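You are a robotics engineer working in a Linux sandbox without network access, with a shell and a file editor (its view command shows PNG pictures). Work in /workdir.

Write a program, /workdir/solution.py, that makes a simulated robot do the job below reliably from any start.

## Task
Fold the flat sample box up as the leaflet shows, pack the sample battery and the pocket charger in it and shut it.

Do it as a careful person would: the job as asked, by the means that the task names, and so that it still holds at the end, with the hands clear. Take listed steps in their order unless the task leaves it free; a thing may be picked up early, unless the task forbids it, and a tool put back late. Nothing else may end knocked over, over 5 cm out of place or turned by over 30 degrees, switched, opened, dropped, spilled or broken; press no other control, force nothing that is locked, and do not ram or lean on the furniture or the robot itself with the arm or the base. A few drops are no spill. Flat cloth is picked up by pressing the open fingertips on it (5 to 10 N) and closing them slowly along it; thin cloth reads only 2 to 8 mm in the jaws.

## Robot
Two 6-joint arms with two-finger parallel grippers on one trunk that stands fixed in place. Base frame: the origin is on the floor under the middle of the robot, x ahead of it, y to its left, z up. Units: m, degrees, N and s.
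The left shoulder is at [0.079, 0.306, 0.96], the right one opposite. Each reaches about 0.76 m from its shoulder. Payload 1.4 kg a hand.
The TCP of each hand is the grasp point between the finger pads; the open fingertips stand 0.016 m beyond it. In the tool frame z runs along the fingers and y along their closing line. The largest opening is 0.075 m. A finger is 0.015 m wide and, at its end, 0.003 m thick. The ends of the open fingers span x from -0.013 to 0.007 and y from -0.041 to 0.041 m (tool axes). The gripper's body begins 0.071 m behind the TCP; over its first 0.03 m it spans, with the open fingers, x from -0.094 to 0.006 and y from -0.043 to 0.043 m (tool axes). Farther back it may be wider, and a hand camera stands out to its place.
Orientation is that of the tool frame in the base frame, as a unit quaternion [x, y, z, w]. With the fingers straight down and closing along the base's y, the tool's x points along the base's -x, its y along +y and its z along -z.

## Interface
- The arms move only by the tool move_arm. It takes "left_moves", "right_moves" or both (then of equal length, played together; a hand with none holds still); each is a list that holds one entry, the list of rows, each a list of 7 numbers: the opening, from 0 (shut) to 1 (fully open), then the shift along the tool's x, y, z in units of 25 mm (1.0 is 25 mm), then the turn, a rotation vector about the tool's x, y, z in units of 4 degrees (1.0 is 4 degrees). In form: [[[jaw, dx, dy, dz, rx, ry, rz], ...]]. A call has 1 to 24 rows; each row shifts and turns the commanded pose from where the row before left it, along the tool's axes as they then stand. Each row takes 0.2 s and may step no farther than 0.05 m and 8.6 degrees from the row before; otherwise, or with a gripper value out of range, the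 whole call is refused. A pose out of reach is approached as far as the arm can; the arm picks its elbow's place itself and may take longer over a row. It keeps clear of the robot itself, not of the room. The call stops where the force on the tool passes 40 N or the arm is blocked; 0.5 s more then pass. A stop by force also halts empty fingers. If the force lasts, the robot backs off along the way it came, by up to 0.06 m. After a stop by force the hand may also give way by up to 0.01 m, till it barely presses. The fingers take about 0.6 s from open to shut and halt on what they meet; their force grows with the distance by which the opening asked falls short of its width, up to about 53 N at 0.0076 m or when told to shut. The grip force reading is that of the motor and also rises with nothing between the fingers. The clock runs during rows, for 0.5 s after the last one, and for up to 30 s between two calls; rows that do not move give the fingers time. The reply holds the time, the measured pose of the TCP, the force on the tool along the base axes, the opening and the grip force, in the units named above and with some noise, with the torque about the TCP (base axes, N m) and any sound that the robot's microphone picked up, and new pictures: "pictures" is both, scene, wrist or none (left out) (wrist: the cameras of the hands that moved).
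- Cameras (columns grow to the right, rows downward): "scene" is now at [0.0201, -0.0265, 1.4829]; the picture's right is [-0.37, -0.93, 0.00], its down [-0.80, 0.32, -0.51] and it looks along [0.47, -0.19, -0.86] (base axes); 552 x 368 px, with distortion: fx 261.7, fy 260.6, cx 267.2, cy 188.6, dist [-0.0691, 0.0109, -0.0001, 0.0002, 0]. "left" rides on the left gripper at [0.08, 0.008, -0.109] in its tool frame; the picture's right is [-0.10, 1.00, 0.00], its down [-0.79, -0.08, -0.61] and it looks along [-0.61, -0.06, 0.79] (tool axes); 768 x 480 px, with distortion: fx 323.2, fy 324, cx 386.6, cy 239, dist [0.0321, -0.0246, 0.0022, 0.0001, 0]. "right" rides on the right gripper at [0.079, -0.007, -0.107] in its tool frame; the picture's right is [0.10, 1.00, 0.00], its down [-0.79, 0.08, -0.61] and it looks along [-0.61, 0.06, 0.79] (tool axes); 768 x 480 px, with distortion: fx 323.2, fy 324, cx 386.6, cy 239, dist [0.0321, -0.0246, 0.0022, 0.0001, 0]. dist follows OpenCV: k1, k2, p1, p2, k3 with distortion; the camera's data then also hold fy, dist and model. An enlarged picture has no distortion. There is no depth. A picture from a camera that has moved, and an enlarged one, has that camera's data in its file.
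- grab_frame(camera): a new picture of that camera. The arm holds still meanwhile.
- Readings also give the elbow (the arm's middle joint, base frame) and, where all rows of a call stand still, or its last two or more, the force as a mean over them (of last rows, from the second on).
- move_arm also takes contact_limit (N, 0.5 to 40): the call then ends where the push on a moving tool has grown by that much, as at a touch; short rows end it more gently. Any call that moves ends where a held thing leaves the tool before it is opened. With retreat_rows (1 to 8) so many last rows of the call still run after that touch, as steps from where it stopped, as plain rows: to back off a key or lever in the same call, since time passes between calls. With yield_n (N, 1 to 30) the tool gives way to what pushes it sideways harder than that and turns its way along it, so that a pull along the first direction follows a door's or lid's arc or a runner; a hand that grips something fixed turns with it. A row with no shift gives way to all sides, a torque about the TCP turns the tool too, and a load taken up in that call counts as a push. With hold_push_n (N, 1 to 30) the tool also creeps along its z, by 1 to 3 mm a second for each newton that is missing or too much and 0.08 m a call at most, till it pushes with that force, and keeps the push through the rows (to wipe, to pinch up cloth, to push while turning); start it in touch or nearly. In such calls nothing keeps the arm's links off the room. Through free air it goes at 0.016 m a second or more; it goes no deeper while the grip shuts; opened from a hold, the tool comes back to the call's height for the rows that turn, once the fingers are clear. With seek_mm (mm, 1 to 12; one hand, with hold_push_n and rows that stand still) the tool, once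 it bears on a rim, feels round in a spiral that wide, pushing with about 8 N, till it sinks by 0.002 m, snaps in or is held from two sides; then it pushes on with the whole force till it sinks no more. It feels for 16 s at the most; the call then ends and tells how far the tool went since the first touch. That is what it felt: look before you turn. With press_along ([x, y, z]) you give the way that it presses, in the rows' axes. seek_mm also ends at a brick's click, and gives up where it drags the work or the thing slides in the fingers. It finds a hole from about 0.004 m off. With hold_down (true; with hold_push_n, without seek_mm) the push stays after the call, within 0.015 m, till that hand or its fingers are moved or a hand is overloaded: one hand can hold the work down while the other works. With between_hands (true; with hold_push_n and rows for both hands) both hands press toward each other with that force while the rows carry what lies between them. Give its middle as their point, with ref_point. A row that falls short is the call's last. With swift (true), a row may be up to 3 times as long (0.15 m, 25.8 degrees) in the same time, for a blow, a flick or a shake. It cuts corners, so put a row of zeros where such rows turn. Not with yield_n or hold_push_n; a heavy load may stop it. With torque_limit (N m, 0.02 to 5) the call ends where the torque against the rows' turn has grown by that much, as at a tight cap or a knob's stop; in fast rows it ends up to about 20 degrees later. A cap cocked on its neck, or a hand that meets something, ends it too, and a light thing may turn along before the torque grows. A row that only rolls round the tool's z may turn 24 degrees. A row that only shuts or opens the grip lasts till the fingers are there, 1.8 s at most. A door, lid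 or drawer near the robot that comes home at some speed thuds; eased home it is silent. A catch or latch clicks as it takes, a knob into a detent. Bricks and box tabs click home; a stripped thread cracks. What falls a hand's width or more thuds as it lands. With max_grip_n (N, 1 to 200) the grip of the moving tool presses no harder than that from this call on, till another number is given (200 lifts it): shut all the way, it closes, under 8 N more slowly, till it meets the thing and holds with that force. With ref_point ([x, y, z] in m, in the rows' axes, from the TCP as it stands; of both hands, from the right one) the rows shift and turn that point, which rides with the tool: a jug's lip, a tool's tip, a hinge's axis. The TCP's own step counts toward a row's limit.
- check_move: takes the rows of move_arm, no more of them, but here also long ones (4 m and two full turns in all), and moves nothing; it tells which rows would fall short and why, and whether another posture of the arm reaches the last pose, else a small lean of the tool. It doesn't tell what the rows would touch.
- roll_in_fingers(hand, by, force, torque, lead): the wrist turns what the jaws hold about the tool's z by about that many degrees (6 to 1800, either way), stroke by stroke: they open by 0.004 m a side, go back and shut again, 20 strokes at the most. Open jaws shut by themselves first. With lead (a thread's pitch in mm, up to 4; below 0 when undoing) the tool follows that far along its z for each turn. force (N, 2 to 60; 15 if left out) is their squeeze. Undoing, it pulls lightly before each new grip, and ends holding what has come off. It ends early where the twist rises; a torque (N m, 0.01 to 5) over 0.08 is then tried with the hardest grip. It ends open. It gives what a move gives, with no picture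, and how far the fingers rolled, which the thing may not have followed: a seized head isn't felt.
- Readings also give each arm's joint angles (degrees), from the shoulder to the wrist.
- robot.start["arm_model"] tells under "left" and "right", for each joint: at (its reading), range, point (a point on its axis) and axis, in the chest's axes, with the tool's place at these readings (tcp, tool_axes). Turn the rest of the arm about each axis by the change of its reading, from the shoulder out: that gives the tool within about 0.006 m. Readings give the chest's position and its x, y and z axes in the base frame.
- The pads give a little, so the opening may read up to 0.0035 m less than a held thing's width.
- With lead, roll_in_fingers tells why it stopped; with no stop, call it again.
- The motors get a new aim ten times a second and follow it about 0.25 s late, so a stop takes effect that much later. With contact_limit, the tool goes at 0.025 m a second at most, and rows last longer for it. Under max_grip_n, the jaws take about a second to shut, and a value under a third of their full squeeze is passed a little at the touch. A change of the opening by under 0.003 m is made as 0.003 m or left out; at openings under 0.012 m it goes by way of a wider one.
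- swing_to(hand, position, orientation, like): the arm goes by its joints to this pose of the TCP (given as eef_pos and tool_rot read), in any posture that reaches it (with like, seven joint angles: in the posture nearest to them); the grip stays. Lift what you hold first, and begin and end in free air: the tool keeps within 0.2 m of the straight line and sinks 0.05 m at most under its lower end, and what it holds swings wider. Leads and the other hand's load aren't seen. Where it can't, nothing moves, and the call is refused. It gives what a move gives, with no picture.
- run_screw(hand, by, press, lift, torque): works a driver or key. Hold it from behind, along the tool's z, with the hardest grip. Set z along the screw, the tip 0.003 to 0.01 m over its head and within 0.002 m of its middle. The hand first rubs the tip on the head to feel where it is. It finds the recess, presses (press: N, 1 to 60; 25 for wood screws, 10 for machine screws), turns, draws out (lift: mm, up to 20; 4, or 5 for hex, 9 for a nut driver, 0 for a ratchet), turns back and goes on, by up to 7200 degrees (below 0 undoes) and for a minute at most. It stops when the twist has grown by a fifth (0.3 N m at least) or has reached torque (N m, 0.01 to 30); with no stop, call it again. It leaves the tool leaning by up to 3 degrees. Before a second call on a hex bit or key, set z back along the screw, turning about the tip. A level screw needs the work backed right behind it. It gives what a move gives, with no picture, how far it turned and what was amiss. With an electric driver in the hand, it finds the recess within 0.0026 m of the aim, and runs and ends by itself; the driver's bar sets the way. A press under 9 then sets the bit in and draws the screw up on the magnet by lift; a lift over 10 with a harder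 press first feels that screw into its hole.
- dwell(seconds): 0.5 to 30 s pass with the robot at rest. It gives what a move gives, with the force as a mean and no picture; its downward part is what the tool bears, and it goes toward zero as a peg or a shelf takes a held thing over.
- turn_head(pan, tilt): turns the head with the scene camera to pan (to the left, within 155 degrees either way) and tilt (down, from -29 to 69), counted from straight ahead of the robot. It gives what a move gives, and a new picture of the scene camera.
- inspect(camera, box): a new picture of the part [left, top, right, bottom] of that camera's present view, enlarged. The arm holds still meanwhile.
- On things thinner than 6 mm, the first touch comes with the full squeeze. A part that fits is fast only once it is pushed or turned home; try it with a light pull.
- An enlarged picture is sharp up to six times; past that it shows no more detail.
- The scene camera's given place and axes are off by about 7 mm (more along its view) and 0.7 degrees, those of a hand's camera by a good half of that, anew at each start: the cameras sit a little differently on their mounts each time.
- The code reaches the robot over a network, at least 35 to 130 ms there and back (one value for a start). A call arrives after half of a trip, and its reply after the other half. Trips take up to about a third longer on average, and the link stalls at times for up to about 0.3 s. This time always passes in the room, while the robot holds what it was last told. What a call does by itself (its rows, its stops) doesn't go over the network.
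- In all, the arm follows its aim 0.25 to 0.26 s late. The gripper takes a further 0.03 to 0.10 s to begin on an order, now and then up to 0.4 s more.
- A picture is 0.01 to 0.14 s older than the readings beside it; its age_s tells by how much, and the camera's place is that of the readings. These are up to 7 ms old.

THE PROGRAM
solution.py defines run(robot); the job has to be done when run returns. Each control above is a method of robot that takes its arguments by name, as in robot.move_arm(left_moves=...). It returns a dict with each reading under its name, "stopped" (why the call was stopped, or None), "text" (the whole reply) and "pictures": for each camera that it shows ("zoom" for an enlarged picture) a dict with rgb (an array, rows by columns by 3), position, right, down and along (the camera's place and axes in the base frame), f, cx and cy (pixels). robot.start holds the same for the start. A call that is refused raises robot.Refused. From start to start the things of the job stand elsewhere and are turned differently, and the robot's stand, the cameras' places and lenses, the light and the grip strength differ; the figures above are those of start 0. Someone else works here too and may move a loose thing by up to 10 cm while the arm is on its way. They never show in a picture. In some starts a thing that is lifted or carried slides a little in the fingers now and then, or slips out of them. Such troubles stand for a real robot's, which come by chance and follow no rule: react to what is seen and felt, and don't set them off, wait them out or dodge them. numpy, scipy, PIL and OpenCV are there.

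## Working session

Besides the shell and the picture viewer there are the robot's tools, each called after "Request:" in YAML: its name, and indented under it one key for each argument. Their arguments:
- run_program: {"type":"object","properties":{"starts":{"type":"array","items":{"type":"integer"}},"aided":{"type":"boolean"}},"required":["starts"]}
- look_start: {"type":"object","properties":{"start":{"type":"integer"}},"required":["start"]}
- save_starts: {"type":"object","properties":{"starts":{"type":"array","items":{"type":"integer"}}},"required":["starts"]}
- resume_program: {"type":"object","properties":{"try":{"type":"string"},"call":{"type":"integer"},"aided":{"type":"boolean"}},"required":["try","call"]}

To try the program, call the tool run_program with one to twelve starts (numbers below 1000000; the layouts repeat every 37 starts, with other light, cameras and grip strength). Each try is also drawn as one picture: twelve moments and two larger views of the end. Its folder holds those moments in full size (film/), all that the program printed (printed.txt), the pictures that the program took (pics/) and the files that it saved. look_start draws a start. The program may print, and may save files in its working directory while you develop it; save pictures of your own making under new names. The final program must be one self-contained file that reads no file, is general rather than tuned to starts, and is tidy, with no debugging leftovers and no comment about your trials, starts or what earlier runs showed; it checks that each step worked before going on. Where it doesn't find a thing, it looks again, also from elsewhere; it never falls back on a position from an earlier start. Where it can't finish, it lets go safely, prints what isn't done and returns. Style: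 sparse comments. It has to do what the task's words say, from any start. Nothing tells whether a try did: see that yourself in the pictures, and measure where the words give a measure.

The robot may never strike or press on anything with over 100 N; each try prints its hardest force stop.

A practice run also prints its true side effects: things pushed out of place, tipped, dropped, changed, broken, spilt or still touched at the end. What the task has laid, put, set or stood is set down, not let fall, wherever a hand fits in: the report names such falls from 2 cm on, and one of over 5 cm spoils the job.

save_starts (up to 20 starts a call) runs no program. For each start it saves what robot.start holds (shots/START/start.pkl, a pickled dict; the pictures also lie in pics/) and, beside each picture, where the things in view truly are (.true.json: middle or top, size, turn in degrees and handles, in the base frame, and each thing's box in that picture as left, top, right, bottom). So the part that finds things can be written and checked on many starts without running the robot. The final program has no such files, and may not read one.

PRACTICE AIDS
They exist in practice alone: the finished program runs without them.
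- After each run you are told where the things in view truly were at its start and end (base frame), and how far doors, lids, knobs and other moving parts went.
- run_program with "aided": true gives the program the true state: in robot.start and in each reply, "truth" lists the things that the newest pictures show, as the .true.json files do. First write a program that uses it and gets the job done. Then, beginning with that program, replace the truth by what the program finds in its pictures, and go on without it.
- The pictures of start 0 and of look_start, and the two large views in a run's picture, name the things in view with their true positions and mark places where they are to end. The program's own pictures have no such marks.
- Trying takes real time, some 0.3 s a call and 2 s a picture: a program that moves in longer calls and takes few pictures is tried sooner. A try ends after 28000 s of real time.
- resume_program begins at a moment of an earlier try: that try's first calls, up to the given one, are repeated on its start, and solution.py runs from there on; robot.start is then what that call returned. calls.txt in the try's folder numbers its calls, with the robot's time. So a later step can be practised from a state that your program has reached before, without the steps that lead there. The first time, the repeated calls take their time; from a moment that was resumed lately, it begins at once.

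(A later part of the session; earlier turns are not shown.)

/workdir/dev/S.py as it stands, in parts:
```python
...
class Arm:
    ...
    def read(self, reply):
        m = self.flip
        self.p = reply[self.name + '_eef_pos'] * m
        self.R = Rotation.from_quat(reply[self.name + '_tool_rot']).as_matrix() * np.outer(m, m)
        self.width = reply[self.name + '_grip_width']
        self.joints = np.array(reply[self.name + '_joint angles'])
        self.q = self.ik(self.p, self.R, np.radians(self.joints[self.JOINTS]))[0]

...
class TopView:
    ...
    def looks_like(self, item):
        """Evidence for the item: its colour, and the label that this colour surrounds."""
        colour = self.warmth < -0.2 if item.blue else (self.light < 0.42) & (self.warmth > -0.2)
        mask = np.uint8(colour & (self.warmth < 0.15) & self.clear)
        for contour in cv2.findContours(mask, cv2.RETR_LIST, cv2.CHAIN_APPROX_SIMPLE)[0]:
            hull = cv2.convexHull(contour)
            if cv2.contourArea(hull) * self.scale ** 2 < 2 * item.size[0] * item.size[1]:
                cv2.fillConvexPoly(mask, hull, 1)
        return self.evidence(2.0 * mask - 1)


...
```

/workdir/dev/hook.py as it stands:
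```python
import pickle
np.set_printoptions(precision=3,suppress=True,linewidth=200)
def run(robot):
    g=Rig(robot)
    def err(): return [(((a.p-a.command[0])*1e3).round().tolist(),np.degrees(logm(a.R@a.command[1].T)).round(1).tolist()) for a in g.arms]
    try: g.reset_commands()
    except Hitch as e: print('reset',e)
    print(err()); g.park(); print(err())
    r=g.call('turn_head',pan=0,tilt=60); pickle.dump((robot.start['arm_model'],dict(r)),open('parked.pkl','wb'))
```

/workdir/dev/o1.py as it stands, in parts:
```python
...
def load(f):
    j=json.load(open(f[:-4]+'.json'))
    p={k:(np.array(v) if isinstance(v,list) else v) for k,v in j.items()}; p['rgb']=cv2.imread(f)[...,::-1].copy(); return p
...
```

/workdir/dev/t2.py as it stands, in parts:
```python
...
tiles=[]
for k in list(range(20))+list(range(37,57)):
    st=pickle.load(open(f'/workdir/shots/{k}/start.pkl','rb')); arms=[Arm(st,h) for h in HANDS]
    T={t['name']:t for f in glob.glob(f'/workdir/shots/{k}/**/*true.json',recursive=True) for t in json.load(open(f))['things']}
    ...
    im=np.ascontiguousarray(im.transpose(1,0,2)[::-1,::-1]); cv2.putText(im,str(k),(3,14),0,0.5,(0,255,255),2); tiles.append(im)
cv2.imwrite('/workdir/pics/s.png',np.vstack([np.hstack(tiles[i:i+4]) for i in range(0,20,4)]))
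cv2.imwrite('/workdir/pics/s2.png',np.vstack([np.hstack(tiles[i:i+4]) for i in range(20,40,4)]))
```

Request:
run_program:
  starts: [0,2,4,9,11,17,18,12]
  aided: true

```text
start 0: the program ran to its end; ended at 6 s after 5 calls; force stops 0; side effects: none; picture: runs/043_start0/film.png
truly, at the start (base frame, m): flat sample box middle [0.532, -0.199, 0.741], turned 30.0 degrees; sample battery middle [0.548, 0.247, 0.748], turned -120.0 degrees; flat sample box inside top [0.531, -0.197, 0.743], turned 30.0 degrees; pocket charger middle [0.454, -0.44, 0.749], turned -175.0 degrees; flat sample box left front ear middle [0.478, -0.336, 0.741], turned to -0.0 degrees (shut 90.0, open 0.0); flat sample box left side middle [0.431, -0.256, 0.741], turned to -0.0 degrees (shut 90.0, open 0.0); flat sample box lid flap middle [0.397, 0.038, 0.741], turned to -0.0 degrees (shut 90.0, open 0.0); flat sample box left back ear middle [0.385, -0.176, 0.741], turned to 0.0 degrees (shut 90.0, open 0.0)
truly, at the end (base frame, m): flat sample box middle [0.532, -0.199, 0.741], turned 30.0 degrees; sample battery middle [0.548, 0.247, 0.748], turned -120.0 degrees; flat sample box inside top [0.531, -0.197, 0.743], turned 30.0 degrees; pocket charger middle [0.454, -0.44, 0.749], turned -175.0 degrees; flat sample box left front ear middle [0.478, -0.336, 0.741], turned to -0.0 degrees (shut 90.0, open 0.0); flat sample box left side middle [0.431, -0.256, 0.741], turned to -0.0 degrees (shut 90.0, open 0.0); flat sample box left back ear middle [0.385, -0.176, 0.741], turned to 0.0 degrees (shut 90.0, open 0.0); flat sample box wall top middle [0.595, -0.31, 0.741], turned to -0.0 degrees (shut 90.0, open 0.0); flat sample box front wall middle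 [0.579, -0.282, 0.741], turned to -0.0 degrees (shut 90.0, open 0.0); flat sample box inner wall middle [0.611, -0.337, 0.741], turned to -0.0 degrees (shut 90.0, open 0.0)
truly, parts that move: flat sample box left front ear turns from 90 (shut) to 0 (open) degrees: -0 at the start, -0 to -0 on the way, -0 at the end; flat sample box left side turns from 90 (shut) to 0 (open) degrees: -0 at the start, -0 to -0 on the way, -0 at the end; flat sample box lid flap turns from 90 (shut) to 0 (open) degrees: -0 at the start, -0 to -0 on the way, -0 at the end; flat sample box left back ear turns from 90 (shut) to 0 (open) degrees: 0 at the start, 0 to 0 on the way, 0 at the end; flat sample box wall top turns from 90 (shut) to 0 (open) degrees: -0 at the start, -0 to -0 on the way, -0 at the end; flat sample box front wall turns from 90 (shut) to 0 (open) degrees: -0 at the start, -0 to -0 on the way, -0 at the end; flat sample box inner wall turns from 90 (shut) to 0 (open) degrees: -0 at the start, -0 to -0 on the way, -0 at the end
[([0.0, -0.0, -0.0], [0.0, -0.0, 0.0]), ([0.0, -0.0, -0.0], [0.0, -0.0, 0.0])]
[([1.0, 0.0, -0.0], [0.3, -0.5, -0.1]), ([-2.0, 3.0, -1.0], [0.1, 0.0, 0.1])]

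start 2: the program ran to its end; ended at 7 s after 5 calls; force stops 0; side effects: none; picture: runs/043_start2/film.png
truly, at the start (base frame, m): flat sample box middle [0.42, 0.002, 0.741], turned -169.0 degrees; sample battery middle [0.42, 0.459, 0.748], turned -46.0 degrees; flat sample box inside top [0.42, 0.001, 0.743], turned -169.0 degrees; pocket charger middle [0.31, -0.4, 0.749], turned -129.0 degrees; flat sample box right lid wing middle [0.356, -0.204, 0.741], turned to 0.0 degrees (shut 90.0, open 0.0); flat sample box right back ear middle [0.325, -0.111, 0.741], turned to 0.0 degrees (shut 90.0, open 0.0); flat sample box lid middle [0.456, -0.18, 0.741], turned to -0.0 degrees (shut 90.0, open 0.0); flat sample box back wall middle [0.439, -0.092, 0.741], turned to -0.0 degrees (shut 90.0, open 0.0); flat sample box lid flap middle [0.473, -0.264, 0.741], turned to -0.0 degrees (shut 90.0, open 0.0); flat sample box right side middle [0.306, -0.02, 0.741], turned to -0.0 degrees (shut 90.0, open 0.0); flat sample box left lid wing middle [0.558, -0.163, 0.741], turned to 0.0 degrees (shut 90.0, open 0.0); flat sample box left back ear middle [0.551, -0.066, 0.741], turned to 0.0 degrees (shut 90.0, open 0.0); flat sample box right front ear middle [0.288, 0.071, 0.741], turned to -0.0 degrees (shut 90.0, open 0.0); flat sample box left side middle [0.533, 0.025, 0.741], turned to -0.0 degrees (shut 90.0, open 0.0); flat sample box front wall middle [0.401, 0.096, 0.741], turned to -0.0 degrees (shut 90.0, open 0.0); flat sample box wall top middle [0.395, 0.128, 0.741], turned to -0.0 degrees (shut 90.0, open 0.0)
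truly, at the end (base frame, m): flat sample box middle [0.42, 0.002, 0.741], turned -169.0 degrees; sample battery middle [0.42, 0.459, 0.748], turned -46.0 degrees; flat sample box inside top [0.42, 0.001, 0.743], turned -169.0 degrees; pocket charger middle [0.31, -0.4, 0.749], turned -129.0 degrees; flat sample box right lid wing middle [0.356, -0.204, 0.741], turned to 0.0 degrees (shut 90.0, open 0.0); flat sample box lid flap middle [0.473, -0.264, 0.741], turned to -0.0 degrees (shut 90.0, open 0.0); flat sample box inner wall middle [0.388, 0.159, 0.741], turned to -0.0 degrees (shut 90.0, open 0.0); flat sample box lid middle [0.456, -0.18, 0.741], turned to -0.0 degrees (shut 90.0, open 0.0)
truly, parts that move: flat sample box right lid wing turns from 90 (shut) to 0 (open) degrees: 0 at the start, 0 to 0 on the way, 0 at the end; flat sample box right back ear turns from 90 (shut) to 0 (open) degrees: 0 at the start, 0 to 0 on the way, 0 at the end; flat sample box lid turns from 90 (shut) to 0 (open) degrees: -0 at the start, -0 to -0 on the way, -0 at the end; flat sample box back wall turns from 90 (shut) to 0 (open) degrees: -0 at the start, -0 to -0 on the way, -0 at the end; flat sample box lid flap turns from 90 (shut) to 0 (open) degrees: -0 at the start, -0 to -0 on the way, -0 at the end; flat sample box right side turns from 90 (shut) to 0 (open) degrees: -0 at the start, -0 to -0 on the way, -0 at the end; flat sample box left lid wing turns from 90 (shut) to 0 (open) degrees: 0 at the start, 0 to 0 on the way, 0 at the end; flat sample box left back ear turns from 90 (shut) to 0 (open) degrees: 0 at the start, 0 to 0 on the way, 0 at the end
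[([-0.0, -0.0, 0.0], [0.0, -0.0, -0.0]), ([-0.0, -0.0, -0.0], [0.0, 0.0, -0.0])]
[([2.0, 1.0, 1.0], [0.5, 0.0, 0.1]), ([3.0, -3.0, -1.0], [-0.2, 0.2, -0.2])]

start 4: the program ran to its end; ended at 3 s after 3 calls; force stops 0; side effects: none; picture: runs/043_start4/film.png
truly, at the start (base frame, m): flat sample box middle [0.418, -0.02, 0.741], turned 13.0 degrees; sample battery middle [0.515, 0.367, 0.748], turned -46.0 degrees; flat sample box inside top [0.418, -0.018, 0.743], turned 13.0 degrees; pocket charger middle [0.6, -0.266, 0.749], turned 122.0 degrees; flat sample box lid flap middle [0.354, 0.245, 0.741], turned to -0.0 degrees (shut 90.0, open 0.0); flat sample box lid middle [0.374, 0.161, 0.741], turned to -0.0 degrees (shut 90.0, open 0.0); flat sample box left lid wing middle [0.273, 0.14, 0.741], turned to 0.0 degrees (shut 90.0, open 0.0); flat sample box left front ear middle [0.327, -0.137, 0.741], turned to -0.0 degrees (shut 90.0, open 0.0); flat sample box inner wall middle [0.455, -0.176, 0.741], turned to -0.0 degrees (shut 90.0, open 0.0); flat sample box right lid wing middle [0.474, 0.188, 0.741], turned to 0.0 degrees (shut 90.0, open 0.0); flat sample box wall top middle [0.448, -0.145, 0.741], turned to -0.0 degrees (shut 90.0, open 0.0)
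truly, at the end (base frame, m): flat sample box middle [0.418, -0.02, 0.741], turned 13.0 degrees; sample battery middle [0.515, 0.367, 0.748], turned -46.0 degrees; flat sample box inside top [0.418, -0.018, 0.743], turned 13.0 degrees; pocket charger middle [0.6, -0.266, 0.749], turned 122.0 degrees; flat sample box lid flap middle [0.354, 0.245, 0.741], turned to -0.0 degrees (shut 90.0, open 0.0); flat sample box lid middle [0.374, 0.161, 0.741], turned to -0.0 degrees (shut 90.0, open 0.0); flat sample box left lid wing middle [0.273, 0.14, 0.741], turned to 0.0 degrees (shut 90.0, open 0.0); flat sample box left front ear middle [0.327, -0.137, 0.741], turned to -0.0 degrees (shut 90.0, open 0.0); flat sample box inner wall middle [0.455, -0.176, 0.741], turned to -0.0 degrees (shut 90.0, open 0.0); flat sample box right lid wing middle [0.474, 0.188, 0.741], turned to 0.0 degrees (shut 90.0, open 0.0); flat sample box wall top middle [0.448, -0.145, 0.741], turned to -0.0 degrees (shut 90.0, open 0.0)
truly, parts that move: flat sample box lid flap turns from 90 (shut) to 0 (open) degrees: -0 at the start, -0 to -0 on the way, -0 at the end; flat sample box lid turns from 90 (shut) to 0 (open) degrees: -0 at the start, -0 to -0 on the way, -0 at the end; flat sample box left lid wing turns from 90 (shut) to 0 (open) degrees: 0 at the start, 0 to 0 on the way, 0 at the end; flat sample box left front ear turns from 90 (shut) to 0 (open) degrees: -0 at the start, -0 to -0 on the way, -0 at the end; flat sample box inner wall turns from 90 (shut) to 0 (open) degrees: -0 at the start, -0 to -0 on the way, -0 at the end; flat sample box right lid wing turns from 90 (shut) to 0 (open) degrees: 0 at the start, 0 to 0 on the way, 0 at the end; flat sample box wall top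 turns from 90 (shut) to 0 (open) degrees: -0 at the start, -0 to -0 on the way, -0 at the end
[([-0.0, 0.0, 0.0], [0.0, -0.0, -0.0]), ([0.0, -0.0, -0.0], [-0.0, 0.0, -0.0])]
[([-0.0, 0.0, 0.0], [0.0, -0.0, -0.0]), ([0.0, -0.0, -0.0], [-0.0, 0.0, -0.0])]

start 9: the program ran to its end; ended at 7 s after 5 calls; force stops 0; side effects: none; picture: runs/043_start9/film.png
truly, at the start (base frame, m): flat sample box middle [0.43, 0.001, 0.741], turned 123.0 degrees; sample battery middle [0.462, 0.294, 0.748], turned -111.0 degrees; flat sample box inside top [0.429, 0.0, 0.743], turned 123.0 degrees; pocket charger middle [0.545, -0.33, 0.749], turned -55.0 degrees; flat sample box right side middle [0.367, 0.098, 0.741], turned to 0.0 degrees (shut 90.0, open 0.0); flat sample box right back ear middle [0.289, 0.047, 0.741], turned to 0.0 degrees (shut 90.0, open 0.0); flat sample box right front ear middle [0.444, 0.148, 0.741], turned to -0.0 degrees (shut 90.0, open 0.0); flat sample box back wall middle [0.35, -0.051, 0.741], turned to -0.0 degrees (shut 90.0, open 0.0); flat sample box right lid wing middle [0.215, -0.016, 0.741], turned to 0.0 degrees (shut 90.0, open 0.0); flat sample box front wall middle [0.51, 0.053, 0.741], turned to -0.0 degrees (shut 90.0, open 0.0); flat sample box lid middle [0.274, -0.101, 0.741], turned to -0.0 degrees (shut 90.0, open 0.0); flat sample box wall top middle [0.537, 0.071, 0.741], turned to -0.0 degrees (shut 90.0, open 0.0); flat sample box inner wall middle [0.564, 0.088, 0.741], turned to -0.0 degrees (shut 90.0, open 0.0); flat sample box left side middle [0.493, -0.096, 0.741], turned to -0.0 degrees (shut 90.0, open 0.0); flat sample box left back ear middle [0.415, -0.146, 0.741], turned to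 0.0 degrees (shut 90.0, open 0.0); flat sample box lid flap middle [0.202, -0.148, 0.741], turned to -0.0 degrees (shut 90.0, open 0.0)
truly, at the end (base frame, m): flat sample box middle [0.43, 0.001, 0.741], turned 123.0 degrees; sample battery middle [0.462, 0.294, 0.748], turned -111.0 degrees; flat sample box inside top [0.429, 0.0, 0.743], turned 123.0 degrees; pocket charger middle [0.545, -0.33, 0.749], turned -55.0 degrees; flat sample box left lid wing middle [0.328, -0.189, 0.741], turned to 0.0 degrees (shut 90.0, open 0.0); flat sample box lid flap middle [0.202, -0.148, 0.741], turned to -0.0 degrees (shut 90.0, open 0.0); flat sample box left back ear middle [0.415, -0.146, 0.741], turned to 0.0 degrees (shut 90.0, open 0.0)
truly, parts that move: flat sample box right side turns from 90 (shut) to 0 (open) degrees: 0 at the start, 0 to 0 on the way, 0 at the end; flat sample box right back ear turns from 90 (shut) to 0 (open) degrees: 0 at the start, 0 to 0 on the way, 0 at the end; flat sample box right front ear turns from 90 (shut) to 0 (open) degrees: -0 at the start, -0 to -0 on the way, -0 at the end; flat sample box back wall turns from 90 (shut) to 0 (open) degrees: -0 at the start, -0 to -0 on the way, -0 at the end; flat sample box right lid wing turns from 90 (shut) to 0 (open) degrees: 0 at the start, 0 to 0 on the way, 0 at the end; flat sample box front wall turns from 90 (shut) to 0 (open) degrees: -0 at the start, -0 to -0 on the way, -0 at the end; flat sample box lid turns from 90 (shut) to 0 (open) degrees: -0 at the start, -0 to -0 on the way, -0 at the end; flat sample box wall top turns from 90 (shut) to 0 (open) degrees: -0 at the start, -0 to -0 on the way, -0 at the end
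[([-0.0, -0.0, -0.0], [-0.0, -0.0, -0.0]), ([0.0, -0.0, -0.0], [-0.0, -0.0, -0.0])]
[([-1.0, 1.0, -2.0], [0.5, 0.2, 0.2]), ([2.0, -1.0, -1.0], [-0.2, 0.2, -0.1])]

start 11: the program ran to its end; ended at 6 s after 5 calls; force stops 0; side effects: none; picture: runs/043_start11/film.png
truly, at the start (base frame, m): flat sample box middle [0.477, -0.061, 0.741], turned -6.0 degrees; sample battery middle [0.59, 0.262, 0.748], turned 86.0 degrees; flat sample box inside top [0.477, -0.059, 0.743], turned -6.0 degrees; pocket charger middle [0.574, -0.478, 0.749], turned 84.0 degrees; flat sample box left front ear middle [0.352, -0.142, 0.741], turned to -0.0 degrees (shut 90.0, open 0.0); flat sample box inner wall middle [0.461, -0.22, 0.741], turned to -0.0 degrees (shut 90.0, open 0.0); flat sample box wall top middle [0.464, -0.189, 0.741], turned to -0.0 degrees (shut 90.0, open 0.0); flat sample box front wall middle [0.467, -0.156, 0.741], turned to -0.0 degrees (shut 90.0, open 0.0); flat sample box left side middle [0.361, -0.05, 0.741], turned to -0.0 degrees (shut 90.0, open 0.0); flat sample box right front ear middle [0.582, -0.165, 0.741], turned to -0.0 degrees (shut 90.0, open 0.0); flat sample box left back ear middle [0.371, 0.043, 0.741], turned to 0.0 degrees (shut 90.0, open 0.0); flat sample box back wall middle [0.486, 0.034, 0.741], turned to -0.0 degrees (shut 90.0, open 0.0); flat sample box right side middle [0.592, -0.073, 0.741], turned to -0.0 degrees (shut 90.0, open 0.0); flat sample box lid flap middle [0.504, 0.21, 0.741], turned to -0.0 degrees (shut 90.0, open 0.0); flat sample box left lid wing middle [0.393, 0.138, 0.741], turned to 0.0 degrees (shut 90.0, open 0.0); flat sample box right back ear middle [0.601, 0.02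, 0.741], turned to 0.0 degrees (shut 90.0, open 0.0)
truly, at the end (base frame, m): flat sample box middle [0.477, -0.061, 0.741], turned -6.0 degrees; sample battery middle [0.59, 0.262, 0.748], turned 86.0 degrees; flat sample box inside top [0.477, -0.059, 0.743], turned -6.0 degrees; pocket charger middle [0.574, -0.478, 0.749], turned 84.0 degrees; flat sample box inner wall middle [0.461, -0.22, 0.741], turned to -0.0 degrees (shut 90.0, open 0.0); flat sample box wall top middle [0.464, -0.189, 0.741], turned to -0.0 degrees (shut 90.0, open 0.0); flat sample box left front ear middle [0.352, -0.142, 0.741], turned to -0.0 degrees (shut 90.0, open 0.0); flat sample box lid flap middle [0.504, 0.21, 0.741], turned to -0.0 degrees (shut 90.0, open 0.0); flat sample box front wall middle [0.467, -0.156, 0.741], turned to -0.0 degrees (shut 90.0, open 0.0); flat sample box left lid wing middle [0.393, 0.138, 0.741], turned to 0.0 degrees (shut 90.0, open 0.0)
truly, parts that move: flat sample box left front ear turns from 90 (shut) to 0 (open) degrees: -0 at the start, -0 to -0 on the way, -0 at the end; flat sample box inner wall turns from 90 (shut) to 0 (open) degrees: -0 at the start, -0 to -0 on the way, -0 at the end; flat sample box wall top turns from 90 (shut) to 0 (open) degrees: -0 at the start, -0 to -0 on the way, -0 at the end; flat sample box front wall turns from 90 (shut) to 0 (open) degrees: -0 at the start, -0 to -0 on the way, -0 at the end; flat sample box left side turns from 90 (shut) to 0 (open) degrees: -0 at the start, -0 to -0 on the way, -0 at the end; flat sample box right front ear turns from 90 (shut) to 0 (open) degrees: -0 at the start, -0 to -0 on the way, -0 at the end; flat sample box left back ear turns from 90 (shut) to 0 (open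) degrees: 0 at the start, 0 to 0 on the way, 0 at the end; flat sample box back wall turns from 90 (shut) to 0 (open) degrees: -0 at the start, -0 to -0 on the way, -0 at the end
[([0.0, 0.0, 0.0], [-0.0, 0.0, 0.0]), ([0.0, -0.0, -0.0], [-0.0, -0.0, 0.0])]
[([2.0, 1.0, -1.0], [0.5, 0.1, -0.0]), ([-2.0, 1.0, -3.0], [-0.1, 0.6, 0.1])]

start 17: the program ran to its end; ended at 7 s after 5 calls; force stops 0; side effects: none; picture: runs/043_start17/film.png
truly, at the start (base frame, m): flat sample box middle [0.475, -0.108, 0.741], turned -2.0 degrees; sample battery middle [0.578, 0.344, 0.748], turned 70.0 degrees; flat sample box inside top [0.476, -0.106, 0.743], turned -2.0 degrees; pocket charger middle [0.712, -0.331, 0.749], turned -13.0 degrees; flat sample box left front ear middle [0.357, -0.197, 0.741], turned to -0.0 degrees (shut 90.0, open 0.0); flat sample box left side middle [0.36, -0.104, 0.741], turned to -0.0 degrees (shut 90.0, open 0.0); flat sample box front wall middle [0.472, -0.204, 0.741], turned to -0.0 degrees (shut 90.0, open 0.0); flat sample box wall top middle [0.471, -0.236, 0.741], turned to -0.0 degrees (shut 90.0, open 0.0); flat sample box inner wall middle [0.47, -0.268, 0.741], turned to -0.0 degrees (shut 90.0, open 0.0); flat sample box left back ear middle [0.363, -0.012, 0.741], turned to 0.0 degrees (shut 90.0, open 0.0); flat sample box back wall middle [0.479, -0.012, 0.741], turned to -0.0 degrees (shut 90.0, open 0.0); flat sample box right front ear middle [0.588, -0.204, 0.741], turned to -0.0 degrees (shut 90.0, open 0.0); flat sample box right side middle [0.591, -0.112, 0.741], turned to -0.0 degrees (shut 90.0, open 0.0); flat sample box left lid wing middle [0.378, 0.084, 0.741], turned to 0.0 degrees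 (shut 90.0, open 0.0); flat sample box lid middle [0.482, 0.078, 0.741], turned to -0.0 degrees (shut 90.0, open 0.0); flat sample box right back ear middle [0.594, -0.019, 0.741], turned to 0.0 degrees (shut 90.0, open 0.0)
truly, at the end (base frame, m): flat sample box middle [0.475, -0.108, 0.741], turned -2.0 degrees; sample battery middle [0.578, 0.344, 0.748], turned 70.0 degrees; flat sample box inside top [0.476, -0.106, 0.743], turned -2.0 degrees; pocket charger middle [0.712, -0.331, 0.749], turned -13.0 degrees; flat sample box inner wall middle [0.47, -0.268, 0.741], turned to -0.0 degrees (shut 90.0, open 0.0); flat sample box left front ear middle [0.357, -0.197, 0.741], turned to -0.0 degrees (shut 90.0, open 0.0); flat sample box wall top middle [0.471, -0.236, 0.741], turned to -0.0 degrees (shut 90.0, open 0.0); flat sample box front wall middle [0.472, -0.204, 0.741], turned to -0.0 degrees (shut 90.0, open 0.0)
truly, parts that move: flat sample box left front ear turns from 90 (shut) to 0 (open) degrees: -0 at the start, -0 to -0 on the way, -0 at the end; flat sample box left side turns from 90 (shut) to 0 (open) degrees: -0 at the start, -0 to -0 on the way, -0 at the end; flat sample box front wall turns from 90 (shut) to 0 (open) degrees: -0 at the start, -0 to -0 on the way, -0 at the end; flat sample box wall top turns from 90 (shut) to 0 (open) degrees: -0 at the start, -0 to -0 on the way, -0 at the end; flat sample box inner wall turns from 90 (shut) to 0 (open) degrees: -0 at the start, -0 to -0 on the way, -0 at the end; flat sample box left back ear turns from 90 (shut) to 0 (open) degrees: 0 at the start, 0 to 0 on the way, 0 at the end; flat sample box back wall turns from 90 (shut) to 0 (open) degrees: -0 at the start, -0 to -0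 on the way, -0 at the end; flat sample box right front ear turns from 90 (shut) to 0 (open) degrees: -0 at the start, -0 to -0 on the way, -0 at the end
[([0.0, 0.0, -0.0], [0.0, 0.0, -0.0]), ([-0.0, -0.0, -0.0], [0.0, 0.0, -0.0])]
[([-2.0, 0.0, 1.0], [0.5, -0.2, 0.2]), ([-1.0, -1.0, 0.0], [-0.3, 0.5, -0.3])]

start 18: the program ran to its end; ended at 8 s after 5 calls; force stops 0; side effects: none; picture: runs/043_start18/film.png
truly, at the start (base frame, m): flat sample box middle [0.35, -0.115, 0.741], turned 14.0 degrees; sample battery middle [0.406, 0.219, 0.748], turned 178.0 degrees; flat sample box inside top [0.35, -0.114, 0.743], turned 14.0 degrees; pocket charger middle [0.305, -0.402, 0.749], turned -52.0 degrees; flat sample box lid middle [0.305, 0.065, 0.741], turned to -0.0 degrees (shut 90.0, open 0.0); flat sample box left lid wing middle [0.204, 0.043, 0.741], turned to 0.0 degrees (shut 90.0, open 0.0); flat sample box back wall middle [0.327, -0.022, 0.741], turned to -0.0 degrees (shut 90.0, open 0.0); flat sample box lid flap middle [0.285, 0.149, 0.741], turned to -0.0 degrees (shut 90.0, open 0.0); flat sample box left back ear middle [0.216, -0.053, 0.741], turned to 0.0 degrees (shut 90.0, open 0.0); flat sample box right lid wing middle [0.405, 0.093, 0.741], turned to 0.0 degrees (shut 90.0, open 0.0); flat sample box right back ear middle [0.44, 0.002, 0.741], turned to 0.0 degrees (shut 90.0, open 0.0); flat sample box wall top middle [0.381, -0.24, 0.741], turned to -0.0 degrees (shut 90.0, open 0.0); flat sample box front wall middle [0.373, -0.208, 0.741], turned to -0.0 degrees (shut 90.0, open 0.0); flat sample box left front ear middle [0.261, -0.233, 0.741], turned to -0.0 degrees (shut 90.0, open 0.0); flat sample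 box inner wall middle [0.389, -0.271, 0.741], turned to -0.0 degrees (shut 90.0, open 0.0); flat sample box left side middle [0.238, -0.143, 0.741], turned to -0.0 degrees (shut 90.0, open 0.0)
truly, at the end (base frame, m): flat sample box middle [0.35, -0.115, 0.741], turned 14.0 degrees; sample battery middle [0.406, 0.219, 0.748], turned 178.0 degrees; flat sample box inside top [0.35, -0.114, 0.743], turned 14.0 degrees; pocket charger middle [0.305, -0.402, 0.749], turned -52.0 degrees; flat sample box inner wall middle [0.389, -0.271, 0.741], turned to -0.0 degrees (shut 90.0, open 0.0); flat sample box left front ear middle [0.261, -0.233, 0.741], turned to -0.0 degrees (shut 90.0, open 0.0); flat sample box wall top middle [0.381, -0.24, 0.741], turned to -0.0 degrees (shut 90.0, open 0.0); flat sample box front wall middle [0.373, -0.208, 0.741], turned to -0.0 degrees (shut 90.0, open 0.0); flat sample box left side middle [0.238, -0.143, 0.741], turned to -0.0 degrees (shut 90.0, open 0.0); flat sample box lid flap middle [0.285, 0.149, 0.741], turned to -0.0 degrees (shut 90.0, open 0.0); flat sample box right front ear middle [0.485, -0.177, 0.741], turned to -0.0 degrees (shut 90.0, open 0.0)
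truly, parts that move: flat sample box lid turns from 90 (shut) to 0 (open) degrees: -0 at the start, -0 to -0 on the way, -0 at the end; flat sample box left lid wing turns from 90 (shut) to 0 (open) degrees: 0 at the start, 0 to 0 on the way, 0 at the end; flat sample box back wall turns from 90 (shut) to 0 (open) degrees: -0 at the start, -0 to -0 on the way, -0 at the end; flat sample box lid flap turns from 90 (shut) to 0 (open) degrees: -0 at the start, -0 to -0 on the way, -0 at the end; flat sample box left back ear turns from 90 (shut) to 0 (open) degrees: 0 at the start, 0 to 0 on the way, 0 at the end; flat sample box right lid wing turns from 90 (shut) to 0 (open) degrees: 0 at the start, 0 to 0 on the way, 0 at the end; flat sample box right back ear turns from 90 (shut) to 0 (open) degrees: 0 at the start, 0 to 0 on the way, 0 at the end; flat sample box wall top turns from 90 (shut) to 0 (open) degrees: -0 at the start, -0 to -0 on the way, -0 at the end
[([-0.0, -0.0, -0.0], [-0.0, -0.0, 0.0]), ([0.0, 0.0, -0.0], [-0.0, -0.0, 0.0])]
[([-0.0, 3.0, -1.0], [0.7, 0.1, 0.0]), ([-1.0, -1.0, 2.0], [-0.3, 0.0, 0.1])]

start 12: the program ran to its end; ended at 8 s after 5 calls; force stops 0; side effects: none; picture: runs/043_start12/film.png
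truly, at the start (base frame, m): flat sample box middle [0.411, 0.025, 0.741], turned -22.0 degrees; sample battery middle [0.464, 0.4, 0.748], turned 93.0 degrees; flat sample box inside top [0.412, 0.027, 0.743], turned -22.0 degrees; pocket charger middle [0.379, -0.251, 0.749], turned 23.0 degrees; flat sample box left back ear middle [0.338, 0.154, 0.741], turned to 0.0 degrees (shut 90.0, open 0.0); flat sample box left lid wing middle [0.386, 0.239, 0.741], turned to 0.0 degrees (shut 90.0, open 0.0); flat sample box back wall middle [0.447, 0.114, 0.741], turned to -0.0 degrees (shut 90.0, open 0.0); flat sample box left side middle [0.304, 0.068, 0.741], turned to -0.0 degrees (shut 90.0, open 0.0); flat sample box lid middle [0.48, 0.198, 0.741], turned to -0.0 degrees (shut 90.0, open 0.0); flat sample box left front ear middle [0.27, -0.018, 0.741], turned to -0.0 degrees (shut 90.0, open 0.0); flat sample box wall top middle [0.364, -0.094, 0.741], turned to -0.0 degrees (shut 90.0, open 0.0); flat sample box inner wall middle [0.352, -0.123, 0.741], turned to -0.0 degrees (shut 90.0, open 0.0); flat sample box front wall middle [0.376, -0.064, 0.741], turned to -0.0 degrees (shut 90.0, open 0.0); flat sample box lid flap middle [0.512, 0.278, 0.741], turned to -0.0 degrees (shut 90.0, open 0.0); flat sample box right lid wing middle [0.577, 0.163, 0.741], turned to 0.0 degrees (shut 90.0, open 0.0); flat sample box right back ear middle [0.553, 0.068, 0.741], turned to 0.0 degrees (shut 90.0, open 0.0)
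truly, at the end (base frame, m): flat sample box middle [0.411, 0.025, 0.741], turned -22.0 degrees; sample battery middle [0.464, 0.4, 0.748], turned 93.0 degrees; flat sample box inside top [0.412, 0.027, 0.743], turned -22.0 degrees; pocket charger middle [0.379, -0.251, 0.749], turned 23.0 degrees; flat sample box left lid wing middle [0.386, 0.239, 0.741], turned to 0.0 degrees (shut 90.0, open 0.0); flat sample box lid flap middle [0.512, 0.278, 0.741], turned to -0.0 degrees (shut 90.0, open 0.0); flat sample box left back ear middle [0.338, 0.154, 0.741], turned to 0.0 degrees (shut 90.0, open 0.0); flat sample box lid middle [0.48, 0.198, 0.741], turned to -0.0 degrees (shut 90.0, open 0.0)
truly, parts that move: flat sample box left back ear turns from 90 (shut) to 0 (open) degrees: 0 at the start, 0 to 0 on the way, 0 at the end; flat sample box left lid wing turns from 90 (shut) to 0 (open) degrees: 0 at the start, 0 to 0 on the way, 0 at the end; flat sample box back wall turns from 90 (shut) to 0 (open) degrees: -0 at the start, -0 to -0 on the way, -0 at the end; flat sample box left side turns from 90 (shut) to 0 (open) degrees: -0 at the start, -0 to -0 on the way, -0 at the end; flat sample box lid turns from 90 (shut) to 0 (open) degrees: -0 at the start, -0 to -0 on the way, -0 at the end; flat sample box left front ear turns from 90 (shut) to 0 (open) degrees: -0 at the start, -0 to -0 on the way, -0 at the end; flat sample box wall top turns from 90 (shut) to 0 (open) degrees: -0 at the start, -0 to -0 on the way, -0 at the end; flat sample box inner wall turns from 90 (shut) to 0 (open) degrees: -0 at the start, -0 to -0 on the way, -0 at the end
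[([0.0, 0.0, -0.0], [-0.0, -0.0, 0.1]), ([0.0, 0.0, -0.0], [0.0, 0.0, -0.0])]
[([-1.0, 2.0, -4.0], [0.3, 0.6, 0.0]), ([-2.0, 0.0, 1.0], [-0.3, 0.7, -0.2])]
```

```bash
cd /workdir
sed -i 's/(self.light < 0.42)/(self.light < 0.6)/' src/d_sight.py; ./build; cd dev; python3 - <<'E'
s=open('t2.py').read()
s=s.replace("for k in list(range(20))+list(range(37,57)):","for k in (0,2,4,9,11,17,18,12):")
s=s.replace("st=pickle.load(open(f'/workdir/shots/{k}/start.pkl','rb'));","am,st=pickle.load(open(f'/workdir/runs/043_start{k}/parked.pkl','rb')); st['arm_model']=am;")
s=s[:s.index("cv2.imwrite('/workdir/pics/s.png'")]+"cv2.imwrite('/workdir/pics/s.png',cv2.resize(np.vstack([np.hstack(tiles[i:i+3]) for i in range(0,6,3)]+[np.hstack(tiles[6:8]+tiles[:1])]),None,fx=1.5,fy=1.5))"
open('t3.py','w').write(s)
E
python3 t3.py
```

```text
0 box [  3. -21.] 0.0 0.92 batt [  0. -23.] 2 0.61 char [  2. -22.] -5 0.76 [ 0.324 -0.045] 0.5
2 box [12.  2.] -0.5 0.96 batt [20.  9.] 2 0.81 char [ 7. -2.] 0 0.69 [0.224 0.015] 0.4
4 box [-8.  7.] -1.0 0.95 batt [-1.  9.] 0 -0.28 char [-15.   5.] 1 0.59 [0.258 0.03 ] 0.5
9 box [10.  2.] 1.1 0.94 batt [ 7. 10.] 4 0.76 char [15.  0.] 11 0.78 [ 0.284 -0.075] 0.5
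11 box [-14.   8.] 1.1 0.9 batt [-21.   7.] 5 0.76 char [-9. 12.] -6 0.77 [ 0.372 -0.105] 0.4
17 box [5. 2.] -0.2 0.95 batt [10.  5.] 0 0.71 char [2. 2.] 2 0.66 [ 0.342 -0.09 ] 0.4
18 box [6. 7.] -1.2 0.9 batt [6. 9.] -4 0.65 char [ 2. 11.] 10 0.76 [ 0.224 -0.09 ] 0.4
12 box [13.  8.] 0.6 0.97 batt [14. 14.] 9 0.69 char [9. 5.] 2 0.85 [ 0.278 -0.015] 0.4
```

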